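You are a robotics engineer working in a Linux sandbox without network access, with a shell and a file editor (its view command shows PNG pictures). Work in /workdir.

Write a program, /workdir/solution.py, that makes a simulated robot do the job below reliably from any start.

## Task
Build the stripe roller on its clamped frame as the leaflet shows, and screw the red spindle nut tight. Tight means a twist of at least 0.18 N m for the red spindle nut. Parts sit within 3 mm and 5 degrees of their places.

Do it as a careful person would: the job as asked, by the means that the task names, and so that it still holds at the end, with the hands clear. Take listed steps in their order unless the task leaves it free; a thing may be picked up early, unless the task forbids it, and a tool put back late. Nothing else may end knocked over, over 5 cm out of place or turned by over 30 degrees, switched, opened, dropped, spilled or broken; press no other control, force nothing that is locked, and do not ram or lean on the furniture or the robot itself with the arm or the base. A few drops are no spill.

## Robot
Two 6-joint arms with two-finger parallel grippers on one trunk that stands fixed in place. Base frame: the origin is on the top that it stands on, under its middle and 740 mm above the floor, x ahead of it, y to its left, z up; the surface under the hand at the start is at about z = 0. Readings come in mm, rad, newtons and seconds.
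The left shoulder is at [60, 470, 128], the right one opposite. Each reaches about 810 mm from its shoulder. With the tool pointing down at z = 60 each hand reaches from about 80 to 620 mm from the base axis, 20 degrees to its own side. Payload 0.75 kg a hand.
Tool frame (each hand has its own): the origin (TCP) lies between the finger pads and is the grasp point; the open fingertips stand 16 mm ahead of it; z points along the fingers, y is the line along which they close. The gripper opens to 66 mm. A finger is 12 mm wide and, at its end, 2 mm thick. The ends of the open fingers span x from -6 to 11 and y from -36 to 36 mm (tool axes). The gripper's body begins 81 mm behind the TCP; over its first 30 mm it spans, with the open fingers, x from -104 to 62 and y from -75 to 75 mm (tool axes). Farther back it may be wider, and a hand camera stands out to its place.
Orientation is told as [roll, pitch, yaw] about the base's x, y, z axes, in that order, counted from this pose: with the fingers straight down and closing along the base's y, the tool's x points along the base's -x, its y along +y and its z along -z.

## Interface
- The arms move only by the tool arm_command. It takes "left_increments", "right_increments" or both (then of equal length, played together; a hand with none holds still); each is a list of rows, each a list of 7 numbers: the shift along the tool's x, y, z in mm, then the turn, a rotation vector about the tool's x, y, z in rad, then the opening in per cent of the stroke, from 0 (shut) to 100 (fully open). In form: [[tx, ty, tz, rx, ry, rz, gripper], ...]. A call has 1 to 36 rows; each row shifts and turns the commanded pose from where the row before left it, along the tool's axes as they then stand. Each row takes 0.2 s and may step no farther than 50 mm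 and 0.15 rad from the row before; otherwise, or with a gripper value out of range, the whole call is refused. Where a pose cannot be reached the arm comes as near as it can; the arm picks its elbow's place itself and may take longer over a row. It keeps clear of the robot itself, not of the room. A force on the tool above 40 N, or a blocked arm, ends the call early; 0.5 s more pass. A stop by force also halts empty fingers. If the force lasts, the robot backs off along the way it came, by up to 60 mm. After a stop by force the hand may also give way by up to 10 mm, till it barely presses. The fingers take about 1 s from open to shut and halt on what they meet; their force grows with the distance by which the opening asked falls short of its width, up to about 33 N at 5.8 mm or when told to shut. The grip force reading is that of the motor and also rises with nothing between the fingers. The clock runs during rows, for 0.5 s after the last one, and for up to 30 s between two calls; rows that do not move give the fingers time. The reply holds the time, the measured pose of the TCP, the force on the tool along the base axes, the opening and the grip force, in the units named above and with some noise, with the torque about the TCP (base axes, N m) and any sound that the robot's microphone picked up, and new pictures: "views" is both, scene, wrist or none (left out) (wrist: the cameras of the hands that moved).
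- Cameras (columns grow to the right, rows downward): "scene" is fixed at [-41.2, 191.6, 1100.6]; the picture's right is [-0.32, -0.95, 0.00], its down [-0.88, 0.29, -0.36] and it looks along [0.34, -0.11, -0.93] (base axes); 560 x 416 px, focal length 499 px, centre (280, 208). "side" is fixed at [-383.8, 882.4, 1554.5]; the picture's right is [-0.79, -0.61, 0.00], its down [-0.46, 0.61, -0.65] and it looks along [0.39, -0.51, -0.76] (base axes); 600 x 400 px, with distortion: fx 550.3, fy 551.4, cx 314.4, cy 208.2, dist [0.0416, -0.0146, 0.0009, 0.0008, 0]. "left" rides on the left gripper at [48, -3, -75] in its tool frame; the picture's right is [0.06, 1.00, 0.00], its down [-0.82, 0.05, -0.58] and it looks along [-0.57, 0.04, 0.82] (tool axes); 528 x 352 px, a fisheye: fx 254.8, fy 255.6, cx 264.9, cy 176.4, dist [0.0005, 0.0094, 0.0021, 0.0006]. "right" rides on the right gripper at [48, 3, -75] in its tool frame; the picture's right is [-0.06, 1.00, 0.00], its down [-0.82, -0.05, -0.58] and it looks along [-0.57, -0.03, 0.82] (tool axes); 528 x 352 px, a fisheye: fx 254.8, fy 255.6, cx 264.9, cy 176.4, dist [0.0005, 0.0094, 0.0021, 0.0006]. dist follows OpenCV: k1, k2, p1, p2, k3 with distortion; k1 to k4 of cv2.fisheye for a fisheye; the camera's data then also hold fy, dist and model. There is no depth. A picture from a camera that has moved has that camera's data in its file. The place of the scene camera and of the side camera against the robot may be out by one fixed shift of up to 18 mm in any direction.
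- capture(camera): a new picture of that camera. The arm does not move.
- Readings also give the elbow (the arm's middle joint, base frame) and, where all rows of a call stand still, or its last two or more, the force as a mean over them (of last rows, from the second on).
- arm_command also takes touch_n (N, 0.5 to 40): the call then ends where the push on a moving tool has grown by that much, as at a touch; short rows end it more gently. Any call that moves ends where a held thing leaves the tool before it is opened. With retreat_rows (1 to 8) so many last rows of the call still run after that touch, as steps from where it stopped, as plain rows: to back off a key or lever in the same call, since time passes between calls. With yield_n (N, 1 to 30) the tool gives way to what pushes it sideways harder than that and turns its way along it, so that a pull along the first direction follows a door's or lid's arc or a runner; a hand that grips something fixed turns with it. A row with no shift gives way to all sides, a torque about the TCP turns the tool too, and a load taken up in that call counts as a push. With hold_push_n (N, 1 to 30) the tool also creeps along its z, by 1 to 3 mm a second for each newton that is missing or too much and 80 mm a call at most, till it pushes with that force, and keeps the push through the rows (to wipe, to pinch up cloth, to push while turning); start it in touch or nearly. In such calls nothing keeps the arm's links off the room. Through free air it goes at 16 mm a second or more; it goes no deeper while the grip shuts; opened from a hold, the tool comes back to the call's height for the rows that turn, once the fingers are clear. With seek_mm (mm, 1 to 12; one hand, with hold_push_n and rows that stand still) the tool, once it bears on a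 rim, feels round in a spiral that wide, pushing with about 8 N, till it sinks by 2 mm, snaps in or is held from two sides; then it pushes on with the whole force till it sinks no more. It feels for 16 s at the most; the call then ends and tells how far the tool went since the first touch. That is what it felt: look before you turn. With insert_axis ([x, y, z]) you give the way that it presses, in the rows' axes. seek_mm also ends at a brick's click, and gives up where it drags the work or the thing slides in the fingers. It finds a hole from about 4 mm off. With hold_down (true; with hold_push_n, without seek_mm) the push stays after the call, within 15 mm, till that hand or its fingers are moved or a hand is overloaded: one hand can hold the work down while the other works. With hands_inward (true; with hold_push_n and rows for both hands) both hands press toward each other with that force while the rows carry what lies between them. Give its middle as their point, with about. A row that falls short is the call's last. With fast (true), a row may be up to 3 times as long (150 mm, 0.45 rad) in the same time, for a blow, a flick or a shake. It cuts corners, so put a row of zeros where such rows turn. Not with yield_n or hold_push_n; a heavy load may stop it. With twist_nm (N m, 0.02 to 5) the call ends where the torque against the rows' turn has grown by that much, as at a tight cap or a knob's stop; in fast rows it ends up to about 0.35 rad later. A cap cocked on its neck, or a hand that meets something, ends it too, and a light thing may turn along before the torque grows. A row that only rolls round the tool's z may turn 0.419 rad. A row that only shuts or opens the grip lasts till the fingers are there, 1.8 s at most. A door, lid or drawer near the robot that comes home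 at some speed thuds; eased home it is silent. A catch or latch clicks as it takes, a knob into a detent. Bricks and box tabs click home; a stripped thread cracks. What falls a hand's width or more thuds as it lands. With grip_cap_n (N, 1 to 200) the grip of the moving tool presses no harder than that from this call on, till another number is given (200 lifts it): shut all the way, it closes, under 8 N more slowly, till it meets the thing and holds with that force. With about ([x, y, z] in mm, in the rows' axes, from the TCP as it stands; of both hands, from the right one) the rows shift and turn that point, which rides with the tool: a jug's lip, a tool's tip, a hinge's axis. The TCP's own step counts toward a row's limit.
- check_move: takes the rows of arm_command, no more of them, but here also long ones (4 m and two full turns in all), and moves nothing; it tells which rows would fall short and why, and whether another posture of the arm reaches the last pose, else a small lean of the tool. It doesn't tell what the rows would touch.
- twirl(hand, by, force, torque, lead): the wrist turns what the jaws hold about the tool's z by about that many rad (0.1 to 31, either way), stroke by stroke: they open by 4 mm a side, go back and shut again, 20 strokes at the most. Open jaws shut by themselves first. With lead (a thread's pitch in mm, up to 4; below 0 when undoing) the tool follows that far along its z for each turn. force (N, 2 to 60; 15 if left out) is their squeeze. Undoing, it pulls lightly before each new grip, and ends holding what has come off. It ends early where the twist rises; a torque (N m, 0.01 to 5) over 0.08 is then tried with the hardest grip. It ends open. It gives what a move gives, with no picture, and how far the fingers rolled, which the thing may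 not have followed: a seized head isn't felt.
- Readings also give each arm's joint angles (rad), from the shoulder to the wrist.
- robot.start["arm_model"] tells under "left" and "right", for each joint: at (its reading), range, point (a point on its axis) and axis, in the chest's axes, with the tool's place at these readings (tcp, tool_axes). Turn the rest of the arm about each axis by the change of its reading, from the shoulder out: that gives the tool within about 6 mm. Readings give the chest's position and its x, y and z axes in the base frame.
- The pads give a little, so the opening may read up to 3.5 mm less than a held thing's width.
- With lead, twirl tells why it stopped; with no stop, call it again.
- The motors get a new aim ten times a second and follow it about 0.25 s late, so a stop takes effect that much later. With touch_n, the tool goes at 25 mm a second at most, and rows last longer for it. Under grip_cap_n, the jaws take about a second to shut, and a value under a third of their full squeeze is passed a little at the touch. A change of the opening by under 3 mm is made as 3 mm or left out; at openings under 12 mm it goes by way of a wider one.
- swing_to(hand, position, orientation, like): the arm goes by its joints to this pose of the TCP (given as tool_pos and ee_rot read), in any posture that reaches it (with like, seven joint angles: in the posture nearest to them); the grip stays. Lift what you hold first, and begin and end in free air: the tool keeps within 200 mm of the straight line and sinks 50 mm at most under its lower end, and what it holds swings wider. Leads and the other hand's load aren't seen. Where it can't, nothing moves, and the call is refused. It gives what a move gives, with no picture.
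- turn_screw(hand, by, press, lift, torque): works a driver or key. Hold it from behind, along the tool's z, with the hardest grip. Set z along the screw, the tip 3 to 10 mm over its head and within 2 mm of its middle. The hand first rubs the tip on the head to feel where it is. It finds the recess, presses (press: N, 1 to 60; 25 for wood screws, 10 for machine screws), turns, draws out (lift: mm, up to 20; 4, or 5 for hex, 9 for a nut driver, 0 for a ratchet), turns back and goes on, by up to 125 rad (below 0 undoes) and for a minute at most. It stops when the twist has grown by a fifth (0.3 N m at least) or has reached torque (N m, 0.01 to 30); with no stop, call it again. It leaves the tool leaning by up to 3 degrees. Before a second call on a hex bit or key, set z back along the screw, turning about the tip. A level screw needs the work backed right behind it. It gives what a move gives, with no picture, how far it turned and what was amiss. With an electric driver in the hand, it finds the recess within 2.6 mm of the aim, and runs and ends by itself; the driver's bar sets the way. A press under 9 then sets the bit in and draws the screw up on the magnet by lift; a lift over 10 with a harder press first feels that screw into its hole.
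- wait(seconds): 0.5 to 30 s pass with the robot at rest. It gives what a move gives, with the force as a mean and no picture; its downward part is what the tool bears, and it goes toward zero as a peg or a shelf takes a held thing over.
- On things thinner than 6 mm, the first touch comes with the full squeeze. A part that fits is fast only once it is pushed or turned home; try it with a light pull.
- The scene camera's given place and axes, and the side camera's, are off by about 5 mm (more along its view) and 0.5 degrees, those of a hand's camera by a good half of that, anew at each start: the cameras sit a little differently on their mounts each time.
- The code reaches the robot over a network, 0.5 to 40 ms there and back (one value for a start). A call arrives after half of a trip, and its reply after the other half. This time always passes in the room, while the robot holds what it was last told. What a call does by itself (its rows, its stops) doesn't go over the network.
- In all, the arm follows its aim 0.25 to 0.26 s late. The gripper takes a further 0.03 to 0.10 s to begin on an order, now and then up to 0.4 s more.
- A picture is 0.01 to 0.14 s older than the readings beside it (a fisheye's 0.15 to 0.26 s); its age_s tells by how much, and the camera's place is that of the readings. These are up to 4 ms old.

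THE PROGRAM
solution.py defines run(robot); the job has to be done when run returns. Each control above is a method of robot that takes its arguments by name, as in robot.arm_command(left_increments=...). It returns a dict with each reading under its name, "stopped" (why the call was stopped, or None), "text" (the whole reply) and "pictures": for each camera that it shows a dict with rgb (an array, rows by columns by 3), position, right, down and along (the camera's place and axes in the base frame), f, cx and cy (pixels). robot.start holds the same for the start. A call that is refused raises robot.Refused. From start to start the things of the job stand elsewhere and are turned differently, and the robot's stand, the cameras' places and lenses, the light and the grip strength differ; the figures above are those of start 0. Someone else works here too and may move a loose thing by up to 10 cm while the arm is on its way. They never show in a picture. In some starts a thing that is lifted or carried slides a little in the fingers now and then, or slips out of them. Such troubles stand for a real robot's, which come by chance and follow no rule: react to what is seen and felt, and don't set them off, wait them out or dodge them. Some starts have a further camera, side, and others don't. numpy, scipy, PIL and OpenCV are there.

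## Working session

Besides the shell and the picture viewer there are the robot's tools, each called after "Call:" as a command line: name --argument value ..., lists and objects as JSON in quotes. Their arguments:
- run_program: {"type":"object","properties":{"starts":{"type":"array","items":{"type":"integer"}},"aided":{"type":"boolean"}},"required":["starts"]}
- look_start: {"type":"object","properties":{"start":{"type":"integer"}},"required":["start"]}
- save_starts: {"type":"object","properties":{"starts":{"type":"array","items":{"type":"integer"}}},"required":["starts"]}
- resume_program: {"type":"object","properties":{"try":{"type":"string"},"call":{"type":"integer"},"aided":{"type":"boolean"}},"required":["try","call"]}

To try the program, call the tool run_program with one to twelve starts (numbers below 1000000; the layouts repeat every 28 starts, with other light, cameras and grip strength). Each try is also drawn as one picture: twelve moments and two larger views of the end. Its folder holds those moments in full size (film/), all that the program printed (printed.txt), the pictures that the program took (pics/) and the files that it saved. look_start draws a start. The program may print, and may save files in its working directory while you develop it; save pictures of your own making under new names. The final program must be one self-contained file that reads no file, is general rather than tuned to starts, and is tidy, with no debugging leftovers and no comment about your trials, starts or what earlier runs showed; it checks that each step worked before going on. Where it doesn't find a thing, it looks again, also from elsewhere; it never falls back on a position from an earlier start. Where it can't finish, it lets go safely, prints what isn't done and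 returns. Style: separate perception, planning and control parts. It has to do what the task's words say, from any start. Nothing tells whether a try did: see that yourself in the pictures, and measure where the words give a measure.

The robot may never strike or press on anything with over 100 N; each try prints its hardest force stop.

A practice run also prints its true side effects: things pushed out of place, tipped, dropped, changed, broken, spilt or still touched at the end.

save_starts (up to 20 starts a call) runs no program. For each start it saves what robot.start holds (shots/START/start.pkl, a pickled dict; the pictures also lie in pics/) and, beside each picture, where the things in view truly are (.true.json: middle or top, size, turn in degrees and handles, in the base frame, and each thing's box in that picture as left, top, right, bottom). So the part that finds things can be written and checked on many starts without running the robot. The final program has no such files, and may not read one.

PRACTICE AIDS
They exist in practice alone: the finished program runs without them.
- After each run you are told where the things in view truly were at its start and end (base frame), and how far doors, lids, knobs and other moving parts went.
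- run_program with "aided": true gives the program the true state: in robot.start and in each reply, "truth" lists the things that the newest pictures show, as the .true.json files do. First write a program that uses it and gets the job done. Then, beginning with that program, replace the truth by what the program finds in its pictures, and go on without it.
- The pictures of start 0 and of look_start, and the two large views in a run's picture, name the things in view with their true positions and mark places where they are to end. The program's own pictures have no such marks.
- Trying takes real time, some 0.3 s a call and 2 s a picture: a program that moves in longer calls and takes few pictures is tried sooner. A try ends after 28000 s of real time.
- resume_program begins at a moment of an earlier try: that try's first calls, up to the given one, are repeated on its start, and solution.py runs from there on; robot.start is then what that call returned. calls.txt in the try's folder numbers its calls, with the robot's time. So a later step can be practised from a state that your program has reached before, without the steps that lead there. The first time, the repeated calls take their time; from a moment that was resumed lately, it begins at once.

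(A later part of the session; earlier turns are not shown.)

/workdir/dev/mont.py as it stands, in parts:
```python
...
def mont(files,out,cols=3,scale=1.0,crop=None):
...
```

```bash
cd /workdir && cut -c1-260 runs/005_start0/printed.txt | head -52 | sed 's/ T \[.*\] op/ op/'
```

```text
  1 t=4.0 right  pos [264.  -62.2 264.6] err [  7.  -30.3   4.5] rerr [ -0.05  -2.24 -16.02] F [-6.8, -12.5, -7.6] op 65.9 0.1 None
  2 t=5.0 right  pos [261.8 -64.9 258.7] err [ 19.8  -3.5 -19.9] rerr [13.81  0.92 31.15] F [0.7, -0.8, -1.3] op 65.9 0.1 None
  3 t=7.3 right  pos [ 341.5 -161.1  256.6] err [ 80.   19.8 -48.6] rerr [14.17  1.31 30.99] F [7.5, 7.5, 4.6] op 65.9 0.0 None
  4 t=8.6 right  pos [ 269.8 -172.4  220.8] err [ 77.   -9.1 -43.4] rerr [14.01  1.09 30.72] F [5.3, 5.8, 2.8] op 65.9 0.0 None
  5 t=11.4 right  pos [253.1 -41.6 310.5] err [  0.6 -17.   -6.8] rerr [14.26  0.63 30.46] F [-6.8, -10.3, -9.3] op 65.9 0.0 None
  6 t=13.5 right  pos [ 325.8 -218.   258. ] err [108.7   3.4 -59.9] rerr [14.42  0.8  30.86] F [7.2, 7.3, 3.1] op 65.9 0.1 None
  7 t=16.5 right  pos [339.4 -90.  289.9] err [ 37.4  22.9 -24.3] rerr [14.36  0.88 30.74] F [-7.5, -8.5, -6.4] op 65.9 0.0 None
  8 t=20.4 right  pos [ 360.9 -219.3  232.1] err [112.8  25.7 -62.8] rerr [14.59  1.4  30.65] F [7.4, 5.3, 3.0] op 65.9 0.1 None
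  9 t=22.2 right  pos [360.1 -95.9 257.4] err [ 47.3  41.8 -28.4] rerr [14.82  0.4  30.89] F [-6.6, -9.6, -5.2] op 65.9 0.0 None
 10 t=25.4 right  pos [340.7 -66.3 277.3] err [ 31.4  29.7 -27.8] rerr [14.07  1.47 30.76] F [6.8, 9.3, 5.6] op 65.9 0.0 None
 11 t=29.5 right  pos [210.5 -95.4 288.5] err [ 26.6 -40.7 -21.8] rerr [14.34  0.71 30.38] F [4.7, 8.8, 4.8] op 65.9 0.0 None
 12 t=31.6 right  pos [ 340.6 -245.8  227.7] err [124.   12.5 -67.5] rerr [14.49  1.18 30.86] F [6.9, 3.0, 3.5] op 65.9 0.0 None
 13 t=34.2 right  pos [ 253.4 -130.3  277.7] err [ 46.8 -23.7 -28.7] rerr [14.82  0.31 30.65] F [-4.6, -7.7, -6.8] op 65.9 0.0 None
 14 t=36.1 right  pos [260.3 -62.9 270.4] err [  8.3 -17.6  -9.2] rerr [15.85  1.49 38.86] F [-5.8, -12.4, -7.7] op 65.9 0.1 None
 15 t=36.9 right  pos [266.3 -60.5 272. ] err [-59.9   1.1 -40. ] rerr [ 7.89  3.52 39.12] F [-1.3, -0.7, -0.7] op 65.9 0.1 None
 16 t=40.4 right  pos [ 339.4 -187.1  241.9] err [ 38.8  22.1 -66.3] rerr [ 8.28  3.86 39.55] F [6.5, 6.7, 3.3] op 65.9 0.0 None
 17 t=42.1 right  pos [ 272.  -209.2  238.3] err [ 38.2 -25.2 -60.1] rerr [ 8.53  3.46 38.93] F [5.3, 6.1, 2.7] op 65.9 0.1 None
 18 t=43.5 right  pos [ 228.2 -258.7  220.2] err [ 57.2 -61.7 -59.3] rerr [ 8.19  3.52 39.18] F [4.5, 3.0, 2.5] op 65.9 0.1 None
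 19 t=47.2 right  pos [ 264.2 -112.2  232.9] err [-29.1  -9.1 -47.3] rerr [ 8.07  3.46 39.06] F [-3.8, -6.8, -4.0] op 65.9 0.0 None
 20 t=51.0 right  pos [ 323.3 -156.3  226.3] err [ 15.6  21.7 -61.8] rerr [ 8.11  4.19 40.05] F [6.4, 5.7, 2.2] op 65.9 0.2 None
 21 t=54.3 right  pos [ 290.2 -262.1  200.1] err [ 76.5 -19.7 -67.9] rerr [ 8.66  3.57 39.36] F [4.4, 4.3, 0.5] op 65.9 0.1 None
 22 t=55.6 right  pos [ 226.1 -226.6  222.9] err [ 34.2 -56.9 -56.6] rerr [ 8.66  3.06 39.39] F [-3.2, -4.8, -3.4] op 65.9 0.0 None
 23 t=57.4 right  pos [ 273.5 -145.6  208.4] err [ -6.5  -5.6 -51.6] rerr [ 8.26  3.43 39.4 ] F [-4.1, -7.4, -3.6] op 65.9 0.1 None
 24 t=58.1 right  pos [ 285.4 -130.6  210. ] err [-24.6   9.4 -50. ] rerr [ 7.22  4.86 37.93] F [-11.1, -13.0, -3.4] op 63.7 0.1 None
 25 t=59.0 right  pos [ 276.1 -142.7  204.6] err [ -3.9  -2.7 -55.4] rerr [ 7.91  3.99 39.27] F [6.3, 8.0, 3.2] op 65.9 0.1 None
 26 t=59.8 right  pos [ 253.8 -160.8  206.3] err [  3.8 -20.8 -53.7] rerr [ 7.93  3.82 39.46] F [4.4, 5.9, 2.8] op 65.9 0.1 None
 27 t=60.7 right  pos [ 271.9 -144.5  208.7] err [ -8.1  -4.5 -51.3] rerr [ 8.26  3.43 39.34] F [-5.2, -6.6, -4.1] op 65.9 0.1 None
 28 t=61.4 right  pos [ 254.8 -122.9  212.4] err [-25.2 -12.9 -47.6] rerr [ 8.12  3.13 39.66] F [-3.8, -6.6, -4.4] op 65.9 0.1 None
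 29 t=62.4 right  pos [ 275.8 -141.9  203.6] err [ -4.2  -1.9 -56.4] rerr [ 7.8   4.02 39.26] F [4.9, 8.4, 2.5] op 65.9 0.2 None
 30 t=63.1 right  pos [ 294.2 -164.8  199.8] err [ 14.2   5.2 -60.2] rerr [ 7.92  3.98 39.15] F [5.9, 8.9, 2.6] op 65.9 0.1 None
 31 t=64.0 right  pos [ 273.9 -145.8  207.7] err [ -6.1  -5.8 -52.3] rerr [ 8.15  3.23 39.54] F [-4.5, -7.1, -4.0] op 65.9 0.0 None
 32 t=64.8 right  pos [ 276.5 -148.7  236.9] err [ -3.5  -8.7 -53.1] rerr [ 8.09  3.23 39.36] F [-4.3, -5.8, -4.0] op 65.9 0.0 None
 33 t=65.7 right  pos [ 276.4 -145.3  213.1] err [ -3.6  -5.3 -46.9] rerr [ 8.48  2.85 39.52] F [1.8, 1.3, 3.5] op 65.9 0.1 None
 34 t=66.4 right  pos [ 274.1 -142.6  193.8] err [ -5.9  -2.6 -46.2] rerr [ 8.48  2.85 39.52] F [0.4, 1.6, 2.9] op 65.9 0.0 None
 35 t=67.3 right  pos [ 273.4 -145.2  205.9] err [ -6.6  -5.2 -54.1] rerr [ 7.92  3.52 39.44] F [-3.1, -5.2, -4.6] op 65.9 0.0 None
 36 t=68.5 right  pos [ 273.4 -145.1  206.1] err [ -6.6  -5.1 -53.9] rerr [ 8.22  3.76 39.97] F [-0.4, -2.7, -2.0] op 65.9 0.1 None
 37 t=69.8 right  pos [ 273.6 -145.   206.3] err [ -6.4  -5.  -53.7] rerr [ 8.07  3.65 39.31] F [-2.4, -3.5, -3.4] op 65.9 0.0 None
 38 t=70.8 right  pos [ 273.8 -145.1  208. ] err [ -6.2  -5.1 -52. ] rerr [ 8.69  3.27 39.42] F [-3.6, -7.1, -3.7] op 65.9 0.0 None
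 39 t=71.9 right  pos [ 275.8 -142.   204.2] err [ -4.2  -2.  -55.8] rerr [ 7.84  3.72 39.47] F [4.6, 8.6, 2.1] op 65.9 0.0 None
 40 t=72.8 right  pos [ 275.3 -142.1  205.2] err [ -4.7  -2.1 -54.8] rerr [ 8.27  4.23 39.24] F [5.0, 8.1, 3.1] op 65.9 0.1 None
 41 t=73.9 right  pos [ 272.9 -144.5  207.9] err [ -7.1  -4.5 -52.1] rerr [ 8.41  3.04 39.39] F [-5.3, -6.9, -3.7] op 65.9 0.1 None
 42 t=75.1 right  pos [ 272.4 -144.8  207.8] err [ -7.6  -4.8 -52.2] rerr [ 8.32  3.33 39.43] F [-3.8, -5.5, -3.8] op 65.9 0.2 None
 43 t=76.4 right  pos [ 273.  -144.6  208.1] err [ -7.   -4.6 -51.9] rerr [ 8.22  3.36 39.92] F [-1.6, -2.7, -0.9] op 65.9 0.0 None
 44 t=77.3 right  pos [ 275.8 -142.5  205.2] err [ -4.2  -2.5 -54.8] rerr [ 7.56  3.69 39.31] F [6.1, 6.1, 3.1] op 65.9 0.1 None
 45 t=78.5 right  pos [ 274.2 -145.8  208.6] err [ -5.8  -5.8 -51.4] rerr [ 8.61  3.41 39.46] F [-4.3, -5.6, -4.4] op 65.9 0.1 None
 46 t=79.4 right  pos [ 273.7 -145.6  208.2] err [ -6.3  -5.6 -51.8] rerr [ 8.11  3.07 39.38] F [-4.5, -6.3, -4.8] op 65.9 0.1 None
 47 t=80.5 right  pos [ 276.2 -142.4  204.4] err [ -3.8  -2.4 -55.6] rerr [ 7.97  3.99 39.44] F [5.7, 8.0, 3.3] op 65.9 0.1 None
 48 t=82.9 right  pos [ 276.1 -142.6  204.4] err [ -3.9  -2.6 -55.6] rerr [ 7.97  3.99 39.44] F [4.0, 6.0, 2.8] op 33.0 0.1 None
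 49 t=85.2 right  pos [ 275.9 -142.8  204.4] err [ -4.1  -2.8 -55.6] rerr [ 7.97  3.99 39.44] F [4.5, 6.5, 2.2] op 0.0 25.9 None
 50 t=88.4 right  pos [ 275.9 -142.7  204.6] err [ -4.1  -2.7 -55.4] rerr [ 7.97  3.99 39.44] F [-2.0, -2.1, -1.3] op 65.9 0.2 None
 51 t=90.7 right  pos [ 455.  -336.5  206.8] err [155.   63.5 -93.2] rerr [ 8.84  3.4  39.3 ] F [-7.9, -2.8, -3.6] op 65.9 0.1 None
 52 t=93.2 left  pos [279.  201.9 296.5] err [-1.   1.9 -3.5] rerr [0.97 0.26 0.28] F [-3.4, 4.9, -5.0] op 65.9 0.1 None
```

View /workdir/runs/005_start0/film.png

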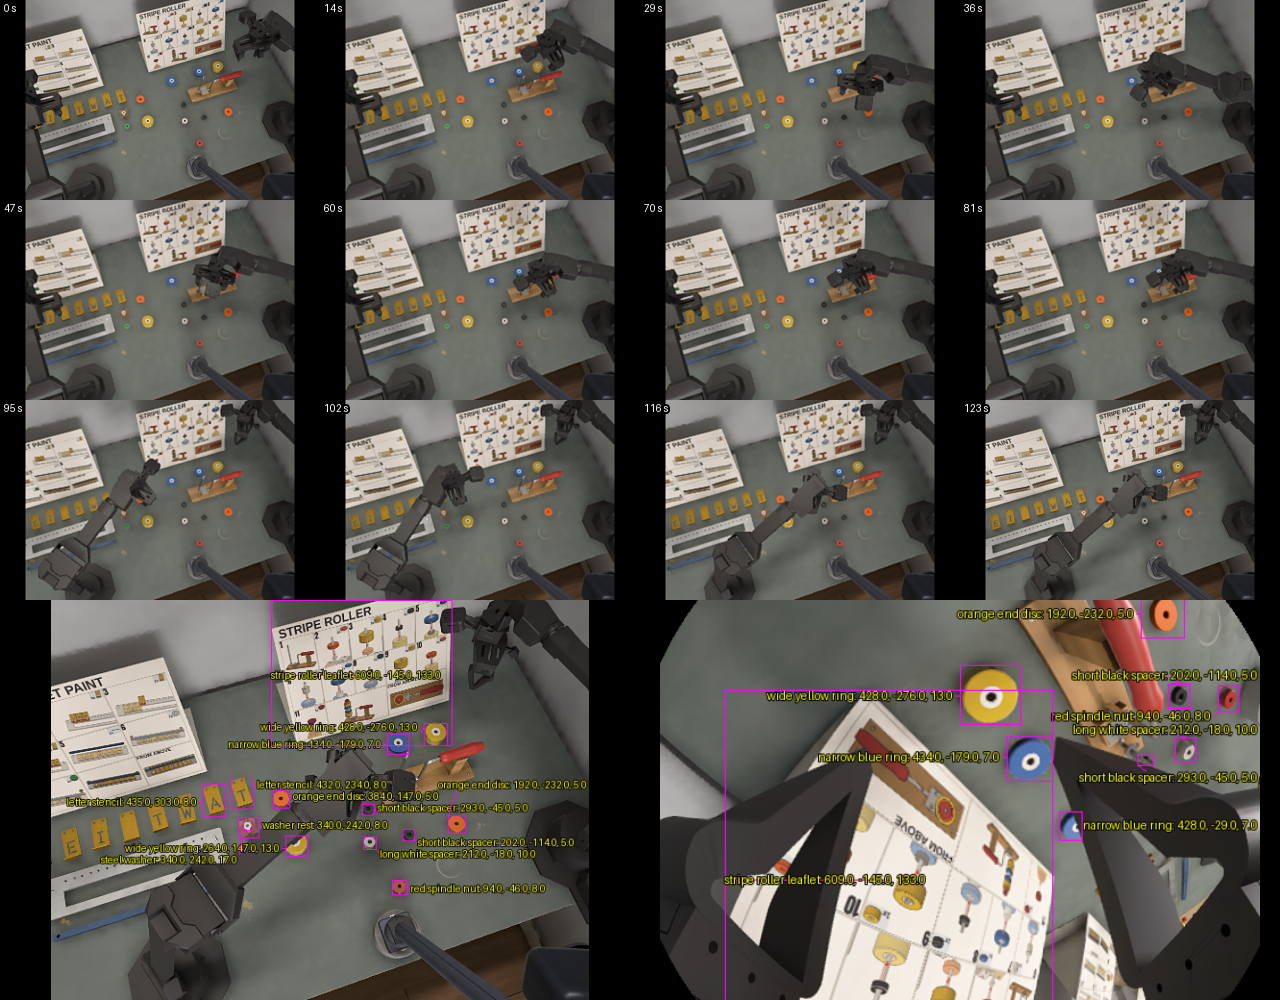

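```bash
cd /workdir && python3 -c "
import pickle
L=pickle.load(open('runs/005_start0/log.pkl','rb'))
for i in (1,2,14,15,24):
    r=L[i][2]
    print(i,len(L[i][1]['right_increments']),{k:v for k,v in r.items() if k not in('text','pictures') and not k.startswith('left') and not k.startswith('chest')})
"
```

```text
1 20 {'stopped': None, 't': 4.0, 'right_tool_pos': [264.0, -62.2, 264.6], 'right_ee_rot': [0.162, 0.12, 1.971], 'right_ft_force': [-6.8, -12.5, -7.6], 'right_wrist_torque': [0.18, -0.14, 0.0], 'right_opening': 65.9, 'right_finger_force': 0.1, 'right_joint angles': [1.101, 0.613, 0.0, 0.541, 0.016, 2.189, -0.853], 'right_elbow': [160.3, -273.1, 339.1], 'right hand out of reach, approached as far as the arm can': 'row 17 (row 17: joint 5 at its end (1 is at the shoulder); short by 5.0 mm and 0.035 rad)', "right joints allow a turn about the tool's z of": [3.84, -2.094]}
2 10 {'stopped': None, 't': 5.0, 'right_tool_pos': [261.8, -64.9, 258.7], 'right_ee_rot': [0.176, 0.159, 1.878], 'right_ft_force': [0.7, -0.8, -1.3], 'right_wrist_torque': [0.11, -0.06, 0.01], 'right_opening': 65.9, 'right_finger_force': 0.1, 'right_joint angles': [1.101, 0.616, 0.0, 0.564, 0.019, 2.197, -0.754], 'right_elbow': [160.1, -271.9, 339.0], 'right hand out of reach, approached as far as the arm can': 'row 2 (row 2: joint 5 at its end (1 is at the shoulder); short by 2.0 mm and 0.052 rad)', "right joints allow a turn about the tool's z of": [3.665, -2.269]}
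14 9 {'stopped': None, 't': 36.1, 'right_tool_pos': [260.3, -62.9, 270.4], 'right_ee_rot': [0.148, 0.119, 2.091], 'right_ft_force': [-5.8, -12.4, -7.7], 'right_wrist_torque': [0.14, -0.03, -0.01], 'right_opening': 65.9, 'right_finger_force': 0.1, 'right_joint angles': [1.119, 0.599, 0.0, 0.545, -0.017, 2.187, -0.972], 'right_elbow': [155.1, -273.1, 342.0], 'right hand out of reach, approached as far as the arm can': 'row 7 (row 7: joint 5 at its end (1 is at the shoulder); short by 4.0 mm and 0.035 rad)', "right joints allow a turn about the tool's z of": [4.014, -2.094]}
15 4 {'stopped': None, 't': 36.9, 'right_tool_pos': [266.3, -60.5, 272.0], 'right_ee_rot': [0.14, 0.101, 2.088], 'right_ft_force': [-1.3, -0.7, -0.7], 'right_wrist_torque': [-0.15, 0.05, -0.05], 'right_opening': 65.9, 'right_finger_force': 0.1, 'right_joint angles': [1.107, 0.623, 0.0, 0.492, -0.007, 2.199, -0.979], 'right_elbow': [160.1, -270.2, 337.1], 'right hand out of reach, approached as far as the arm can': 'row 1 (row 1: joint 5 at its end (1 is at the shoulder); short by 20.0 mm and 0.035 rad)', "right joints allow a turn about the tool's z of": [4.014, -1.92]}
24 1 {'stopped': None, 't': 58.1, 'right_tool_pos': [285.4, -130.6, 210.0], 'right_ee_rot': [0.112, 0.075, 1.66], 'right_ft_force': [-11.1, -13.0, -3.4], 'right_wrist_torque': [0.21, -0.29, -0.12], 'right_opening': 63.7, 'right_finger_force': 0.1, 'right_joint angles': [0.965, 0.255, 0.0, 1.302, 0.038, 1.716, -0.686], 'right_elbow': [136.1, -360.0, 402.9], "right joints allow a turn about the tool's z of": [3.665, -2.269]}
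```

```bash
cd /workdir && cat > dev/an.py <<'EOF'
import numpy as np, cv2, pickle, json
from scipy.spatial.transform import Rotation as Rot
from scipy.optimize import least_squares
from scipy import ndimage as ndi
R0=np.diag([-1.,1.,-1.])
def rot_of(rpy): return Rot.from_euler('xyz',rpy).as_matrix()@R0
class Cam:
    def __init__(s,pic,pos=None,R=None):
        s.pic=pic; s.rgb=pic['rgb']
        s.pos=np.array(pic['position'],float) if pos is None else pos
        if R is None:
            R=np.column_stack([pic['right'],pic['down'],pic['along']]); u,_,v=np.linalg.svd(R); R=u@v
        s.R=R; s.f=np.array([pic['f'],pic.get('fy',pic['f'])]); s.c=np.array([pic['cx'],pic['cy']])-0.5
        s.model=pic.get('model'); s.k=np.array(pic.get('dist',[0]*5),float)
    def moved(s,pos,R): return Cam(s.pic,pos,R)
    def project(s,P):
        q=(np.asarray(P,float)-s.pos)@s.R; k=s.k
        if s.model=='fisheye':
            r=np.hypot(q[...,0],q[...,1])+1e-9; th=np.arctan2(r,q[...,2]); t2=th*th
            d=th*(1+t2*(k[0]+t2*(k[1]+t2*(k[2]+t2*k[3]))))
            xy=q[...,:2]*(d/r)[...,None]
        else:
            xy=q[...,:2]/q[...,2:]; x,y=xy[...,0],xy[...,1]; r2=x*x+y*y
            g=1+r2*(k[0]+r2*(k[1]+r2*k[4]))
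            xy=np.stack([x*g+2*k[2]*x*y+k[3]*(r2+2*x*x),y*g+k[2]*(r2+2*y*y)+2*k[3]*x*y],-1)
        return xy*s.f+s.c
    def rays(s,px):
        xy=(np.asarray(px,float)-s.c)/s.f; k=s.k
        if s.model=='fisheye':
            d=np.hypot(xy[...,0],xy[...,1])+1e-9; th=d.copy()
            for _ in range(8):
                t2=th*th; th=d/(1+t2*(k[0]+t2*(k[1]+t2*(k[2]+t2*k[3]))))
            q=np.concatenate([xy*(np.sin(th)/d)[...,None],np.cos(th)[...,None]],-1)
        else:
            u=cv2.undistortPoints(xy.reshape(-1,1,2),np.eye(3),k).reshape(xy.shape)
            q=np.concatenate([u,np.ones(u.shape[:-1]+(1,))],-1); q/=np.linalg.norm(q,axis=-1,keepdims=True)
        return q@s.R.T
    def hit(s,px,z):
        r=s.rays(px); return s.pos+r*((z-s.pos[2])/r[...,2])[...,None]
    def rect(s,cx,cy,z,half,res):
        g=np.arange(-half,half+1e-6,res); X,Y=np.meshgrid(cx-g,cy-g,indexing='ij')
        px=s.project(np.stack([X,Y,np.full_like(X,z)],-1)).astype(np.float32)
        return cv2.remap(s.rgb,px[...,0],px[...,1],cv2.INTER_CUBIC)
def truth(start):
    import glob
    th={}
    for f in glob.glob(f'/workdir/shots/{start}/pics/*.true.json'):
        for t in json.load(open(f))['things']: th[(t['name'],tuple(t['centre']))]=t
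    return [t for t in th.values() if any(w in t['name'] for w in('ring','spacer','disc','spindle'))]
EOF
python3 - <<'EOF'
import sys; sys.path.insert(0,'dev')
from an import *; from mont import mont
L=pickle.load(open('runs/005_start25/log.pkl','rb'))
print([i for i,l in enumerate(L) if l[2].get('pictures')])
ims=[L[i][2]['pictures'][h]['rgb'] for i,h in ((21,'right'),(19,'right'),(48,'right'),(49,'right'),(54,'left'),(66,'left'))]
mont(ims,'tmp/a.png',2,1.5)
EOF
```

```text
[0, 1, 2, 3, 4, 5, 6, 7, 8, 9, 10, 11, 12, 13, 14, 15, 16, 17, 18, 19, 20, 21, 22, 23, 25, 27, 29, 31, 33, 35, 37, 39, 41, 43, 45, 47, 48, 49, 50, 53, 54, 55, 56, 57, 58, 59, 60, 61, 62, 63, 64, 65, 66, 67]
```

View /workdir/tmp/a.png

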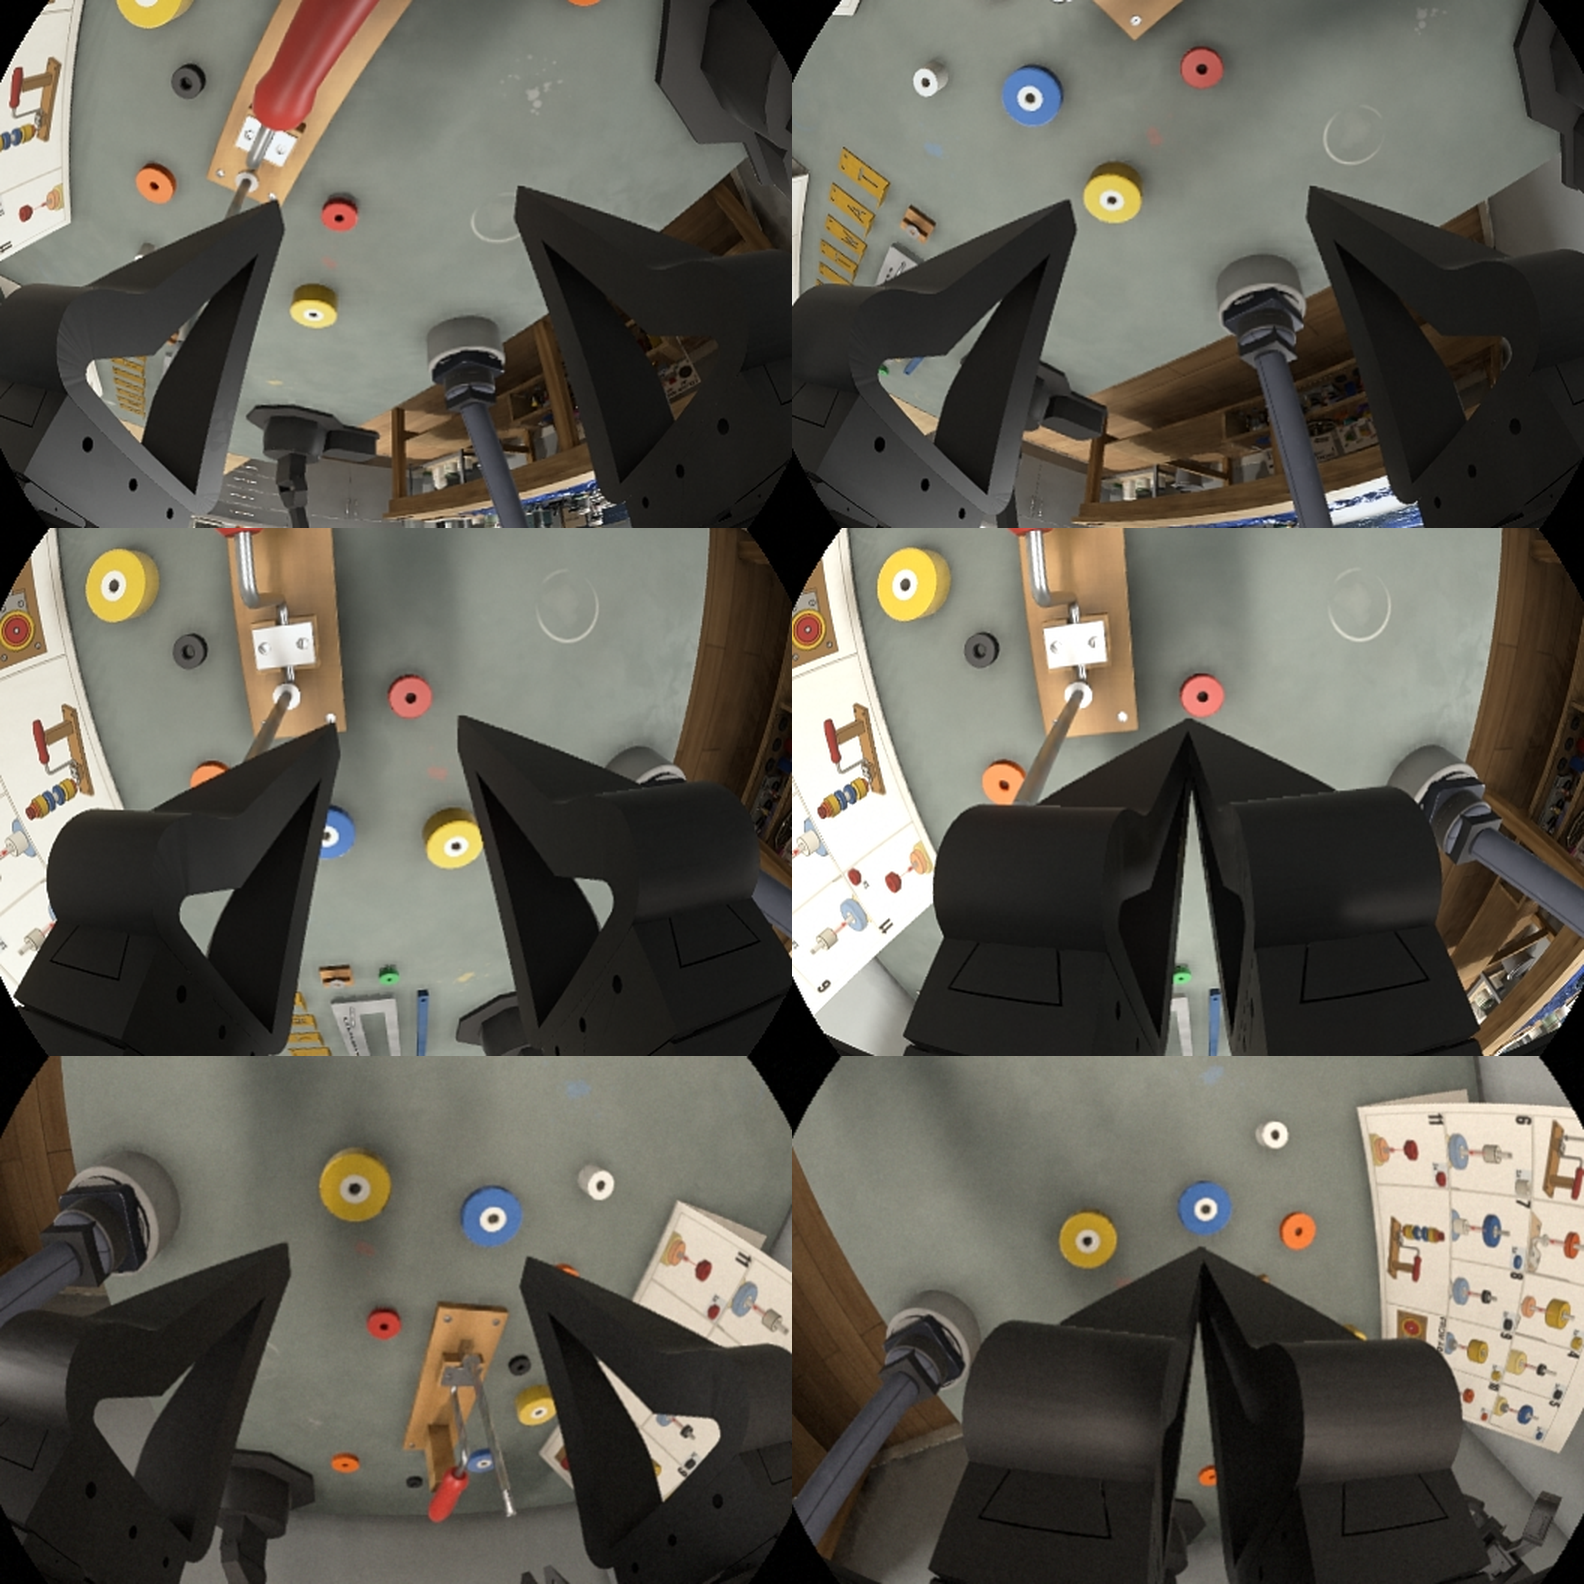

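Call:
save_starts --starts '[28,29,30,31,32,33,34,35,36,37,38,39,40,41,42,43,44,45,46,47]'

```text
shots/28: start.pkl, pics/000_scene.true.json, pics/000_right.true.json, pics/000_left.true.json, pics/000_side.true.json
shots/29: start.pkl, pics/000_scene.true.json, pics/000_right.true.json, pics/000_left.true.json, pics/000_side.true.json
shots/30: start.pkl, pics/000_scene.true.json, pics/000_right.true.json, pics/000_left.true.json, pics/000_side.true.json
shots/31: start.pkl, pics/000_scene.true.json, pics/000_right.true.json, pics/000_left.true.json, pics/000_side.true.json
shots/32: start.pkl, pics/000_scene.true.json, pics/000_right.true.json, pics/000_left.true.json, pics/000_side.true.json
shots/33: start.pkl, pics/000_scene.true.json, pics/000_right.true.json, pics/000_left.true.json, pics/000_side.true.json
shots/34: start.pkl, pics/000_scene.true.json, pics/000_right.true.json, pics/000_left.true.json, pics/000_side.true.json
shots/35: start.pkl, pics/000_scene.true.json, pics/000_right.true.json, pics/000_left.true.json, pics/000_side.true.json
shots/36: start.pkl, pics/000_scene.true.json, pics/000_right.true.json, pics/000_left.true.json, pics/000_side.true.json
shots/37: start.pkl, pics/000_scene.true.json, pics/000_right.true.json, pics/000_left.true.json, pics/000_side.true.json
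shots/38: start.pkl, pics/000_scene.true.json, pics/000_right.true.json, pics/000_left.true.json, pics/000_side.true.json
shots/39: start.pkl, pics/000_scene.true.json, pics/000_right.true.json, pics/000_left.true.json, pics/000_side.true.json
shots/40: start.pkl, pics/000_scene.true.json, pics/000_right.true.json, pics/000_left.true.json, pics/000_side.true.json
shots/41: start.pkl, pics/000_scene.true.json, pics/000_right.true.json, pics/000_left.true.json, pics/000_side.true.json
shots/42: start.pkl, pics/000_scene.true.json, pics/000_right.true.json, pics/000_left.true.json, pics/000_side.true.json
shots/43: start.pkl, pics/000_scene.true.json, pics/000_right.true.json, pics/000_left.true.json, pics/000_side.true.json
shots/44: start.pkl, pics/000_scene.true.json, pics/000_right.true.json, pics/000_left.true.json, pics/000_side.true.json
shots/45: start.pkl, pics/000_scene.true.json, pics/000_right.true.json, pics/000_left.true.json, pics/000_side.true.json
shots/46: start.pkl, pics/000_scene.true.json, pics/000_right.true.json, pics/000_left.true.json, pics/000_side.true.json
shots/47: start.pkl, pics/000_scene.true.json, pics/000_right.true.json, pics/000_left.true.json, pics/000_side.true.json
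```

Call:
save_starts --starts '[48,49,50,51,52,53,54,55,56,57,58,59,60,61,62,63,64,65,66,67]'

```text
shots/48: start.pkl, pics/000_scene.true.json, pics/000_right.true.json, pics/000_left.true.json, pics/000_side.true.json
shots/49: start.pkl, pics/000_scene.true.json, pics/000_right.true.json, pics/000_left.true.json, pics/000_side.true.json
shots/50: start.pkl, pics/000_scene.true.json, pics/000_right.true.json, pics/000_left.true.json, pics/000_side.true.json
shots/51: start.pkl, pics/000_scene.true.json, pics/000_right.true.json, pics/000_left.true.json, pics/000_side.true.json
shots/52: start.pkl, pics/000_scene.true.json, pics/000_right.true.json, pics/000_left.true.json, pics/000_side.true.json
shots/53: start.pkl, pics/000_scene.true.json, pics/000_right.true.json, pics/000_left.true.json, pics/000_side.true.json
shots/54: start.pkl, pics/000_scene.true.json, pics/000_right.true.json, pics/000_left.true.json, pics/000_side.true.json
shots/55: start.pkl, pics/000_scene.true.json, pics/000_right.true.json, pics/000_left.true.json, pics/000_side.true.json
shots/56: start.pkl, pics/000_scene.true.json, pics/000_right.true.json, pics/000_left.true.json, pics/000_side.true.json
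shots/57: start.pkl, pics/000_scene.true.json, pics/000_right.true.json, pics/000_left.true.json, pics/000_side.true.json
shots/58: start.pkl, pics/000_scene.true.json, pics/000_right.true.json, pics/000_left.true.json, pics/000_side.true.json
shots/59: start.pkl, pics/000_scene.true.json, pics/000_right.true.json, pics/000_left.true.json, pics/000_side.true.json
shots/60: start.pkl, pics/000_scene.true.json, pics/000_right.true.json, pics/000_left.true.json, pics/000_side.true.json
shots/61: start.pkl, pics/000_scene.true.json, pics/000_right.true.json, pics/000_left.true.json, pics/000_side.true.json
shots/62: start.pkl, pics/000_scene.true.json, pics/000_right.true.json, pics/000_left.true.json, pics/000_side.true.json
shots/63: start.pkl, pics/000_scene.true.json, pics/000_right.true.json, pics/000_left.true.json, pics/000_side.true.json
shots/64: start.pkl, pics/000_scene.true.json, pics/000_right.true.json, pics/000_left.true.json, pics/000_side.true.json
shots/65: start.pkl, pics/000_scene.true.json, pics/000_right.true.json, pics/000_left.true.json, pics/000_side.true.json
shots/66: start.pkl, pics/000_scene.true.json, pics/000_right.true.json, pics/000_left.true.json, pics/000_side.true.json
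shots/67: start.pkl, pics/000_scene.true.json, pics/000_right.true.json, pics/000_left.true.json, pics/000_side.true.json
```

Call:
save_starts --starts '[68,69,70,71,72,73,74,75,76,77,78,79,80,81,82,83,84,85,86,87]'

```text
shots/68: start.pkl, pics/000_scene.true.json, pics/000_right.true.json, pics/000_left.true.json, pics/000_side.true.json
shots/69: start.pkl, pics/000_scene.true.json, pics/000_right.true.json, pics/000_left.true.json, pics/000_side.true.json
shots/70: start.pkl, pics/000_scene.true.json, pics/000_right.true.json, pics/000_left.true.json, pics/000_side.true.json
shots/71: start.pkl, pics/000_scene.true.json, pics/000_right.true.json, pics/000_left.true.json, pics/000_side.true.json
shots/72: start.pkl, pics/000_scene.true.json, pics/000_right.true.json, pics/000_left.true.json, pics/000_side.true.json
shots/73: start.pkl, pics/000_scene.true.json, pics/000_right.true.json, pics/000_left.true.json, pics/000_side.true.json
shots/74: start.pkl, pics/000_scene.true.json, pics/000_right.true.json, pics/000_left.true.json, pics/000_side.true.json
shots/75: start.pkl, pics/000_scene.true.json, pics/000_right.true.json, pics/000_left.true.json, pics/000_side.true.json
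shots/76: start.pkl, pics/000_scene.true.json, pics/000_right.true.json, pics/000_left.true.json, pics/000_side.true.json
shots/77: start.pkl, pics/000_scene.true.json, pics/000_right.true.json, pics/000_left.true.json, pics/000_side.true.json
shots/78: start.pkl, pics/000_scene.true.json, pics/000_right.true.json, pics/000_left.true.json, pics/000_side.true.json
shots/79: start.pkl, pics/000_scene.true.json, pics/000_right.true.json, pics/000_left.true.json, pics/000_side.true.json
shots/80: start.pkl, pics/000_scene.true.json, pics/000_right.true.json, pics/000_left.true.json, pics/000_side.true.json
shots/81: start.pkl, pics/000_scene.true.json, pics/000_right.true.json, pics/000_left.true.json, pics/000_side.true.json
shots/82: start.pkl, pics/000_scene.true.json, pics/000_right.true.json, pics/000_left.true.json, pics/000_side.true.json
shots/83: start.pkl, pics/000_scene.true.json, pics/000_right.true.json, pics/000_left.true.json, pics/000_side.true.json
shots/84: start.pkl, pics/000_scene.true.json, pics/000_right.true.json, pics/000_left.true.json, pics/000_side.true.json
shots/85: start.pkl, pics/000_scene.true.json, pics/000_right.true.json, pics/000_left.true.json, pics/000_side.true.json
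shots/86: start.pkl, pics/000_scene.true.json, pics/000_right.true.json, pics/000_left.true.json, pics/000_side.true.json
shots/87: start.pkl, pics/000_scene.true.json, pics/000_right.true.json, pics/000_left.true.json, pics/000_side.true.json
```

```bash
cd /workdir && python3 - <<'EOF'
import sys; sys.path.insert(0,'dev')
from an import *; from mont import mont
for i in list(range(0,4))+list(range(28,32))+list(range(56,60))+[84]:
    s=pickle.load(open(f'shots/{i}/start.pkl','rb'))
    print(i,list(s['pictures']),s['pictures']['scene']['position'],s['pictures']['scene']['f'],s['right_tool_pos'],[t['centre'][:2] for t in sorted(truth(i),key=lambda t:t['name'])][:5])
print([i for i in range(88) if 'side' not in pickle.load(open(f'shots/{i}/start.pkl','rb'))['pictures']])
# camera mounts
for i in range(0,88,6):
    s=pickle.load(open(f'shots/{i}/start.pkl','rb'))
    for h in ('right',):
        c=Cam(s['pictures'][h]); R=rot_of(s[h+'_ee_rot']); p=np.array(s[h+'_tool_pos'])
        print(i,h,(R.T@(c.pos-p)).round(1),(R.T@c.R)[:,2].round(3),(R.T@c.R)[:,0].round(3),c.f,c.c,c.k,c.rgb.shape, s['pictures']['scene']['rgb'].shape,s['pictures']['scene'].get('model'))
EOF
```

```text
0 ['scene', 'right', 'left', 'side'] [ -41.2  191.6 1100.6] 499.0 [312.9, -277.7, 304.6] [[212.0, -18.0], [428.0, -29.0], [434.0, -179.0], [384.0, 147.0], [192.0, -232.0]]
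1 ['scene', 'right', 'left', 'side'] [-149.  -105.7 1154.9] 484.4 [387.8, -431.8, 304.4] [[420.0, -115.0], [421.0, -287.0], [315.0, -496.0], [443.0, 83.0], [241.0, -388.0]]
2 ['scene', 'right', 'left', 'side'] [ -16.9   20.7 1155.6] 473.4 [275.9, -314.5, 355.9] [[323.0, 56.0], [254.0, -261.0], [148.0, -268.0], [435.0, -11.0], [263.0, -395.0]]
3 ['scene', 'right', 'left', 'side'] [ -59.8 -268.5 1131.9] 513.1 [375.1, -445.9, 305.0] [[403.0, -276.0], [199.0, -116.0], [210.0, -344.0], [279.0, 27.0], [328.0, -441.0]]
28 ['scene', 'right', 'left', 'side'] [-131.3  329.4 1419.7] 571.5 [277.0, -219.9, 304.3] [[212.0, -18.0], [428.0, -29.0], [434.0, -179.0], [384.0, 147.0], [192.0, -232.0]]
29 ['scene', 'right', 'left', 'side'] [ -43.5  -12.8 1190.9] 466.5 [367.6, -383.1, 304.8] [[420.0, -115.0], [421.0, -287.0], [316.0, -496.0], [443.0, 83.0], [241.0, -388.0]]
30 ['scene', 'right', 'left', 'side'] [  22.4  -33.8 1167.3] 478.7 [285.5, -378.7, 335.5] [[323.0, 56.0], [254.0, -261.0], [148.0, -268.0], [435.0, -11.0], [263.0, -395.0]]
31 ['scene', 'right', 'left', 'side'] [ -87.4  -27.6 1162.3] 474.5 [261.1, -391.3, 305.3] [[403.0, -276.0], [199.0, -116.0], [210.0, -344.0], [279.0, 27.0], [328.0, -441.0]]
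56 ['scene', 'right', 'left', 'side'] [  13.4  -76.8 1025.2] 514.6 [288.7, -203.9, 304.8] [[212.0, -18.0], [428.0, -29.0], [434.0, -179.0], [384.0, 147.0], [192.0, -232.0]]
57 ['scene', 'right', 'left', 'side'] [  -5.4  248.5 1158.6] 571.5 [320.6, -320.4, 304.8] [[420.0, -115.0], [421.0, -287.0], [315.0, -496.0], [443.0, 83.0], [241.0, -388.0]]
58 ['scene', 'right', 'left', 'side'] [ -30.6   50.5 1148.2] 481.3 [280.6, -349.7, 305.3] [[323.0, 56.0], [254.0, -261.0], [148.0, -268.0], [435.0, -11.0], [263.0, -395.0]]
59 ['scene', 'right', 'left', 'side'] [  22.6   18.6 1187.6] 398.3 [277.2, -417.6, 342.7] [[403.0, -276.0], [199.0, -116.0], [210.0, -344.0], [279.0, 27.0], [328.0, -441.0]]
84 ['scene', 'right', 'left', 'side'] [ -93.7    4.2 1088.4] 533.8 [317.2, -272.6, 304.4] [[212.0, -18.0], [428.0, -29.0], [434.0, -179.0], [384.0, 147.0], [192.0, -232.0]]
[]
0 right [ 47.4   3.2 -75.1] [-0.575 -0.035  0.818] [-0.059  0.998  0.001] [254.8 255.6] [264.4 175.9] [0.0005 0.0094 0.0021 0.0006] (352, 528, 3) (416, 560, 3) None
6 right [ 47.2   2.3 -75.2] [-0.575 -0.034  0.818] [-0.059  0.998 -0.001] [254.8 255.6] [264.4 175.9] [0.0005 0.0094 0.0021 0.0006] (352, 528, 3) (416, 560, 3) None
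12 right [ 47.5   2.8 -75.3] [-0.572 -0.035  0.819] [-0.06   0.998  0.   ] [254.8 255.6] [264.4 175.9] [0.0005 0.0094 0.0021 0.0006] (352, 528, 3) (416, 560, 3) None
18 right [ 47.6   2.9 -75.3] [-0.574 -0.035  0.818] [-0.062  0.998 -0.   ] [254.8 255.6] [264.4 175.9] [0.0005 0.0094 0.0021 0.0006] (352, 528, 3) (416, 560, 3) None
24 right [ 47.5   2.9 -75.1] [-0.574 -0.035  0.818] [-0.058  0.998  0.002] [254.8 255.6] [264.4 175.9] [0.0005 0.0094 0.0021 0.0006] (352, 528, 3) (416, 560, 3) None
30 right [ 47.7   2.9 -75. ] [-0.575 -0.034  0.817] [-0.061  0.998 -0.001] [254.8 255.6] [264.4 175.9] [0.0005 0.0094 0.0021 0.0006] (352, 528, 3) (416, 560, 3) None
36 right [ 47.6   2.9 -74.9] [-0.575 -0.036  0.817] [-0.06   0.998  0.001] [254.8 255.6] [264.4 175.9] [0.0005 0.0094 0.0021 0.0006] (352, 528, 3) (416, 560, 3) None
42 right [ 47.5   2.6 -75.1] [-0.574 -0.036  0.818] [-0.061  0.998  0.001] [254.8 255.6] [264.4 175.9] [0.0005 0.0094 0.0021 0.0006] (352, 528, 3) (416, 560, 3) None
48 right [ 47.6   3.  -75.4] [-0.574 -0.035  0.818] [-0.059  0.998  0.001] [254.8 255.6] [264.4 175.9] [0.0005 0.0094 0.0021 0.0006] (352, 528, 3) (416, 560, 3) None
54 right [ 47.5   2.8 -75.1] [-0.574 -0.034  0.818] [-0.059  0.998 -0.   ] [254.8 255.6] [264.4 175.9] [0.0005 0.0094 0.0021 0.0006] (352, 528, 3) (416, 560, 3) None
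60 right [ 47.4   2.8 -75.3] [-0.573 -0.034  0.819] [-0.06   0.998 -0.   ] [254.8 255.6] [264.4 175.9] [0.0005 0.0094 0.0021 0.0006] (352, 528, 3) (416, 560, 3) None
66 right [ 47.6   2.7 -75.3] [-0.573 -0.036  0.819] [-0.06   0.998  0.002] [254.8 255.6] [264.4 175.9] [0.0005 0.0094 0.0021 0.0006] (352, 528, 3) (416, 560, 3) None
72 right [ 47.8   3.  -75.1] [-0.575 -0.036  0.817] [-0.061  0.998  0.001] [254.8 255.6] [264.4 175.9] [0.0005 0.0094 0.0021 0.0006] (352, 528, 3) (416, 560, 3) None
78 right [ 47.4   2.9 -75.5] [-0.573 -0.033  0.819] [-0.059  0.998 -0.001] [254.8 255.6] [264.4 175.9] [0.0005 0.0094 0.0021 0.0006] (352, 528, 3) (416, 560, 3) None
84 right [ 47.6   2.6 -75.4] [-0.573 -0.034  0.819] [-0.06   0.998 -0.   ] [254.8 255.6] [264.4 175.9] [0.0005 0.0094 0.0021 0.0006] (352, 528, 3) (416, 560, 3) None
```

```bash
cd /workdir && python3 - <<'EOF'
import sys; sys.path.insert(0,'dev')
from an import *; from mont import mont
rows=[]
for i in range(28,88):
    s=pickle.load(open(f'shots/{i}/start.pkl','rb'))
    im=s['pictures']['scene']['rgb']
    T=[t for t in json.load(open(f'shots/{i}/pics/000_scene.true.json'))['things'] if any(w in t['name'] for w in('ring','spacer','disc','spindle'))]
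    T.sort(key=lambda t:t['name'])
    row=np.zeros((32,32*10,3),np.uint8)
    for k,t in enumerate(T):
        b=t['box']; c=((b[0]+b[2])/2,(b[1]+b[3])/2)
        row[:,k*32:k*32+32]=cv2.getRectSubPix(im,(32,32),c)
    rows.append(row)
W=np.hstack([np.vstack(rows[k*20:k*20+20]) for k in range(3)])
cv2.imwrite('tmp/a.png',cv2.resize(W,None,fx=2,fy=2,interpolation=cv2.INTER_CUBIC)[...,::-1])
EOF
```

```text
Traceback (most recent call last):
  File "<stdin>", line 11, in <module>
KeyError: 'box'
```

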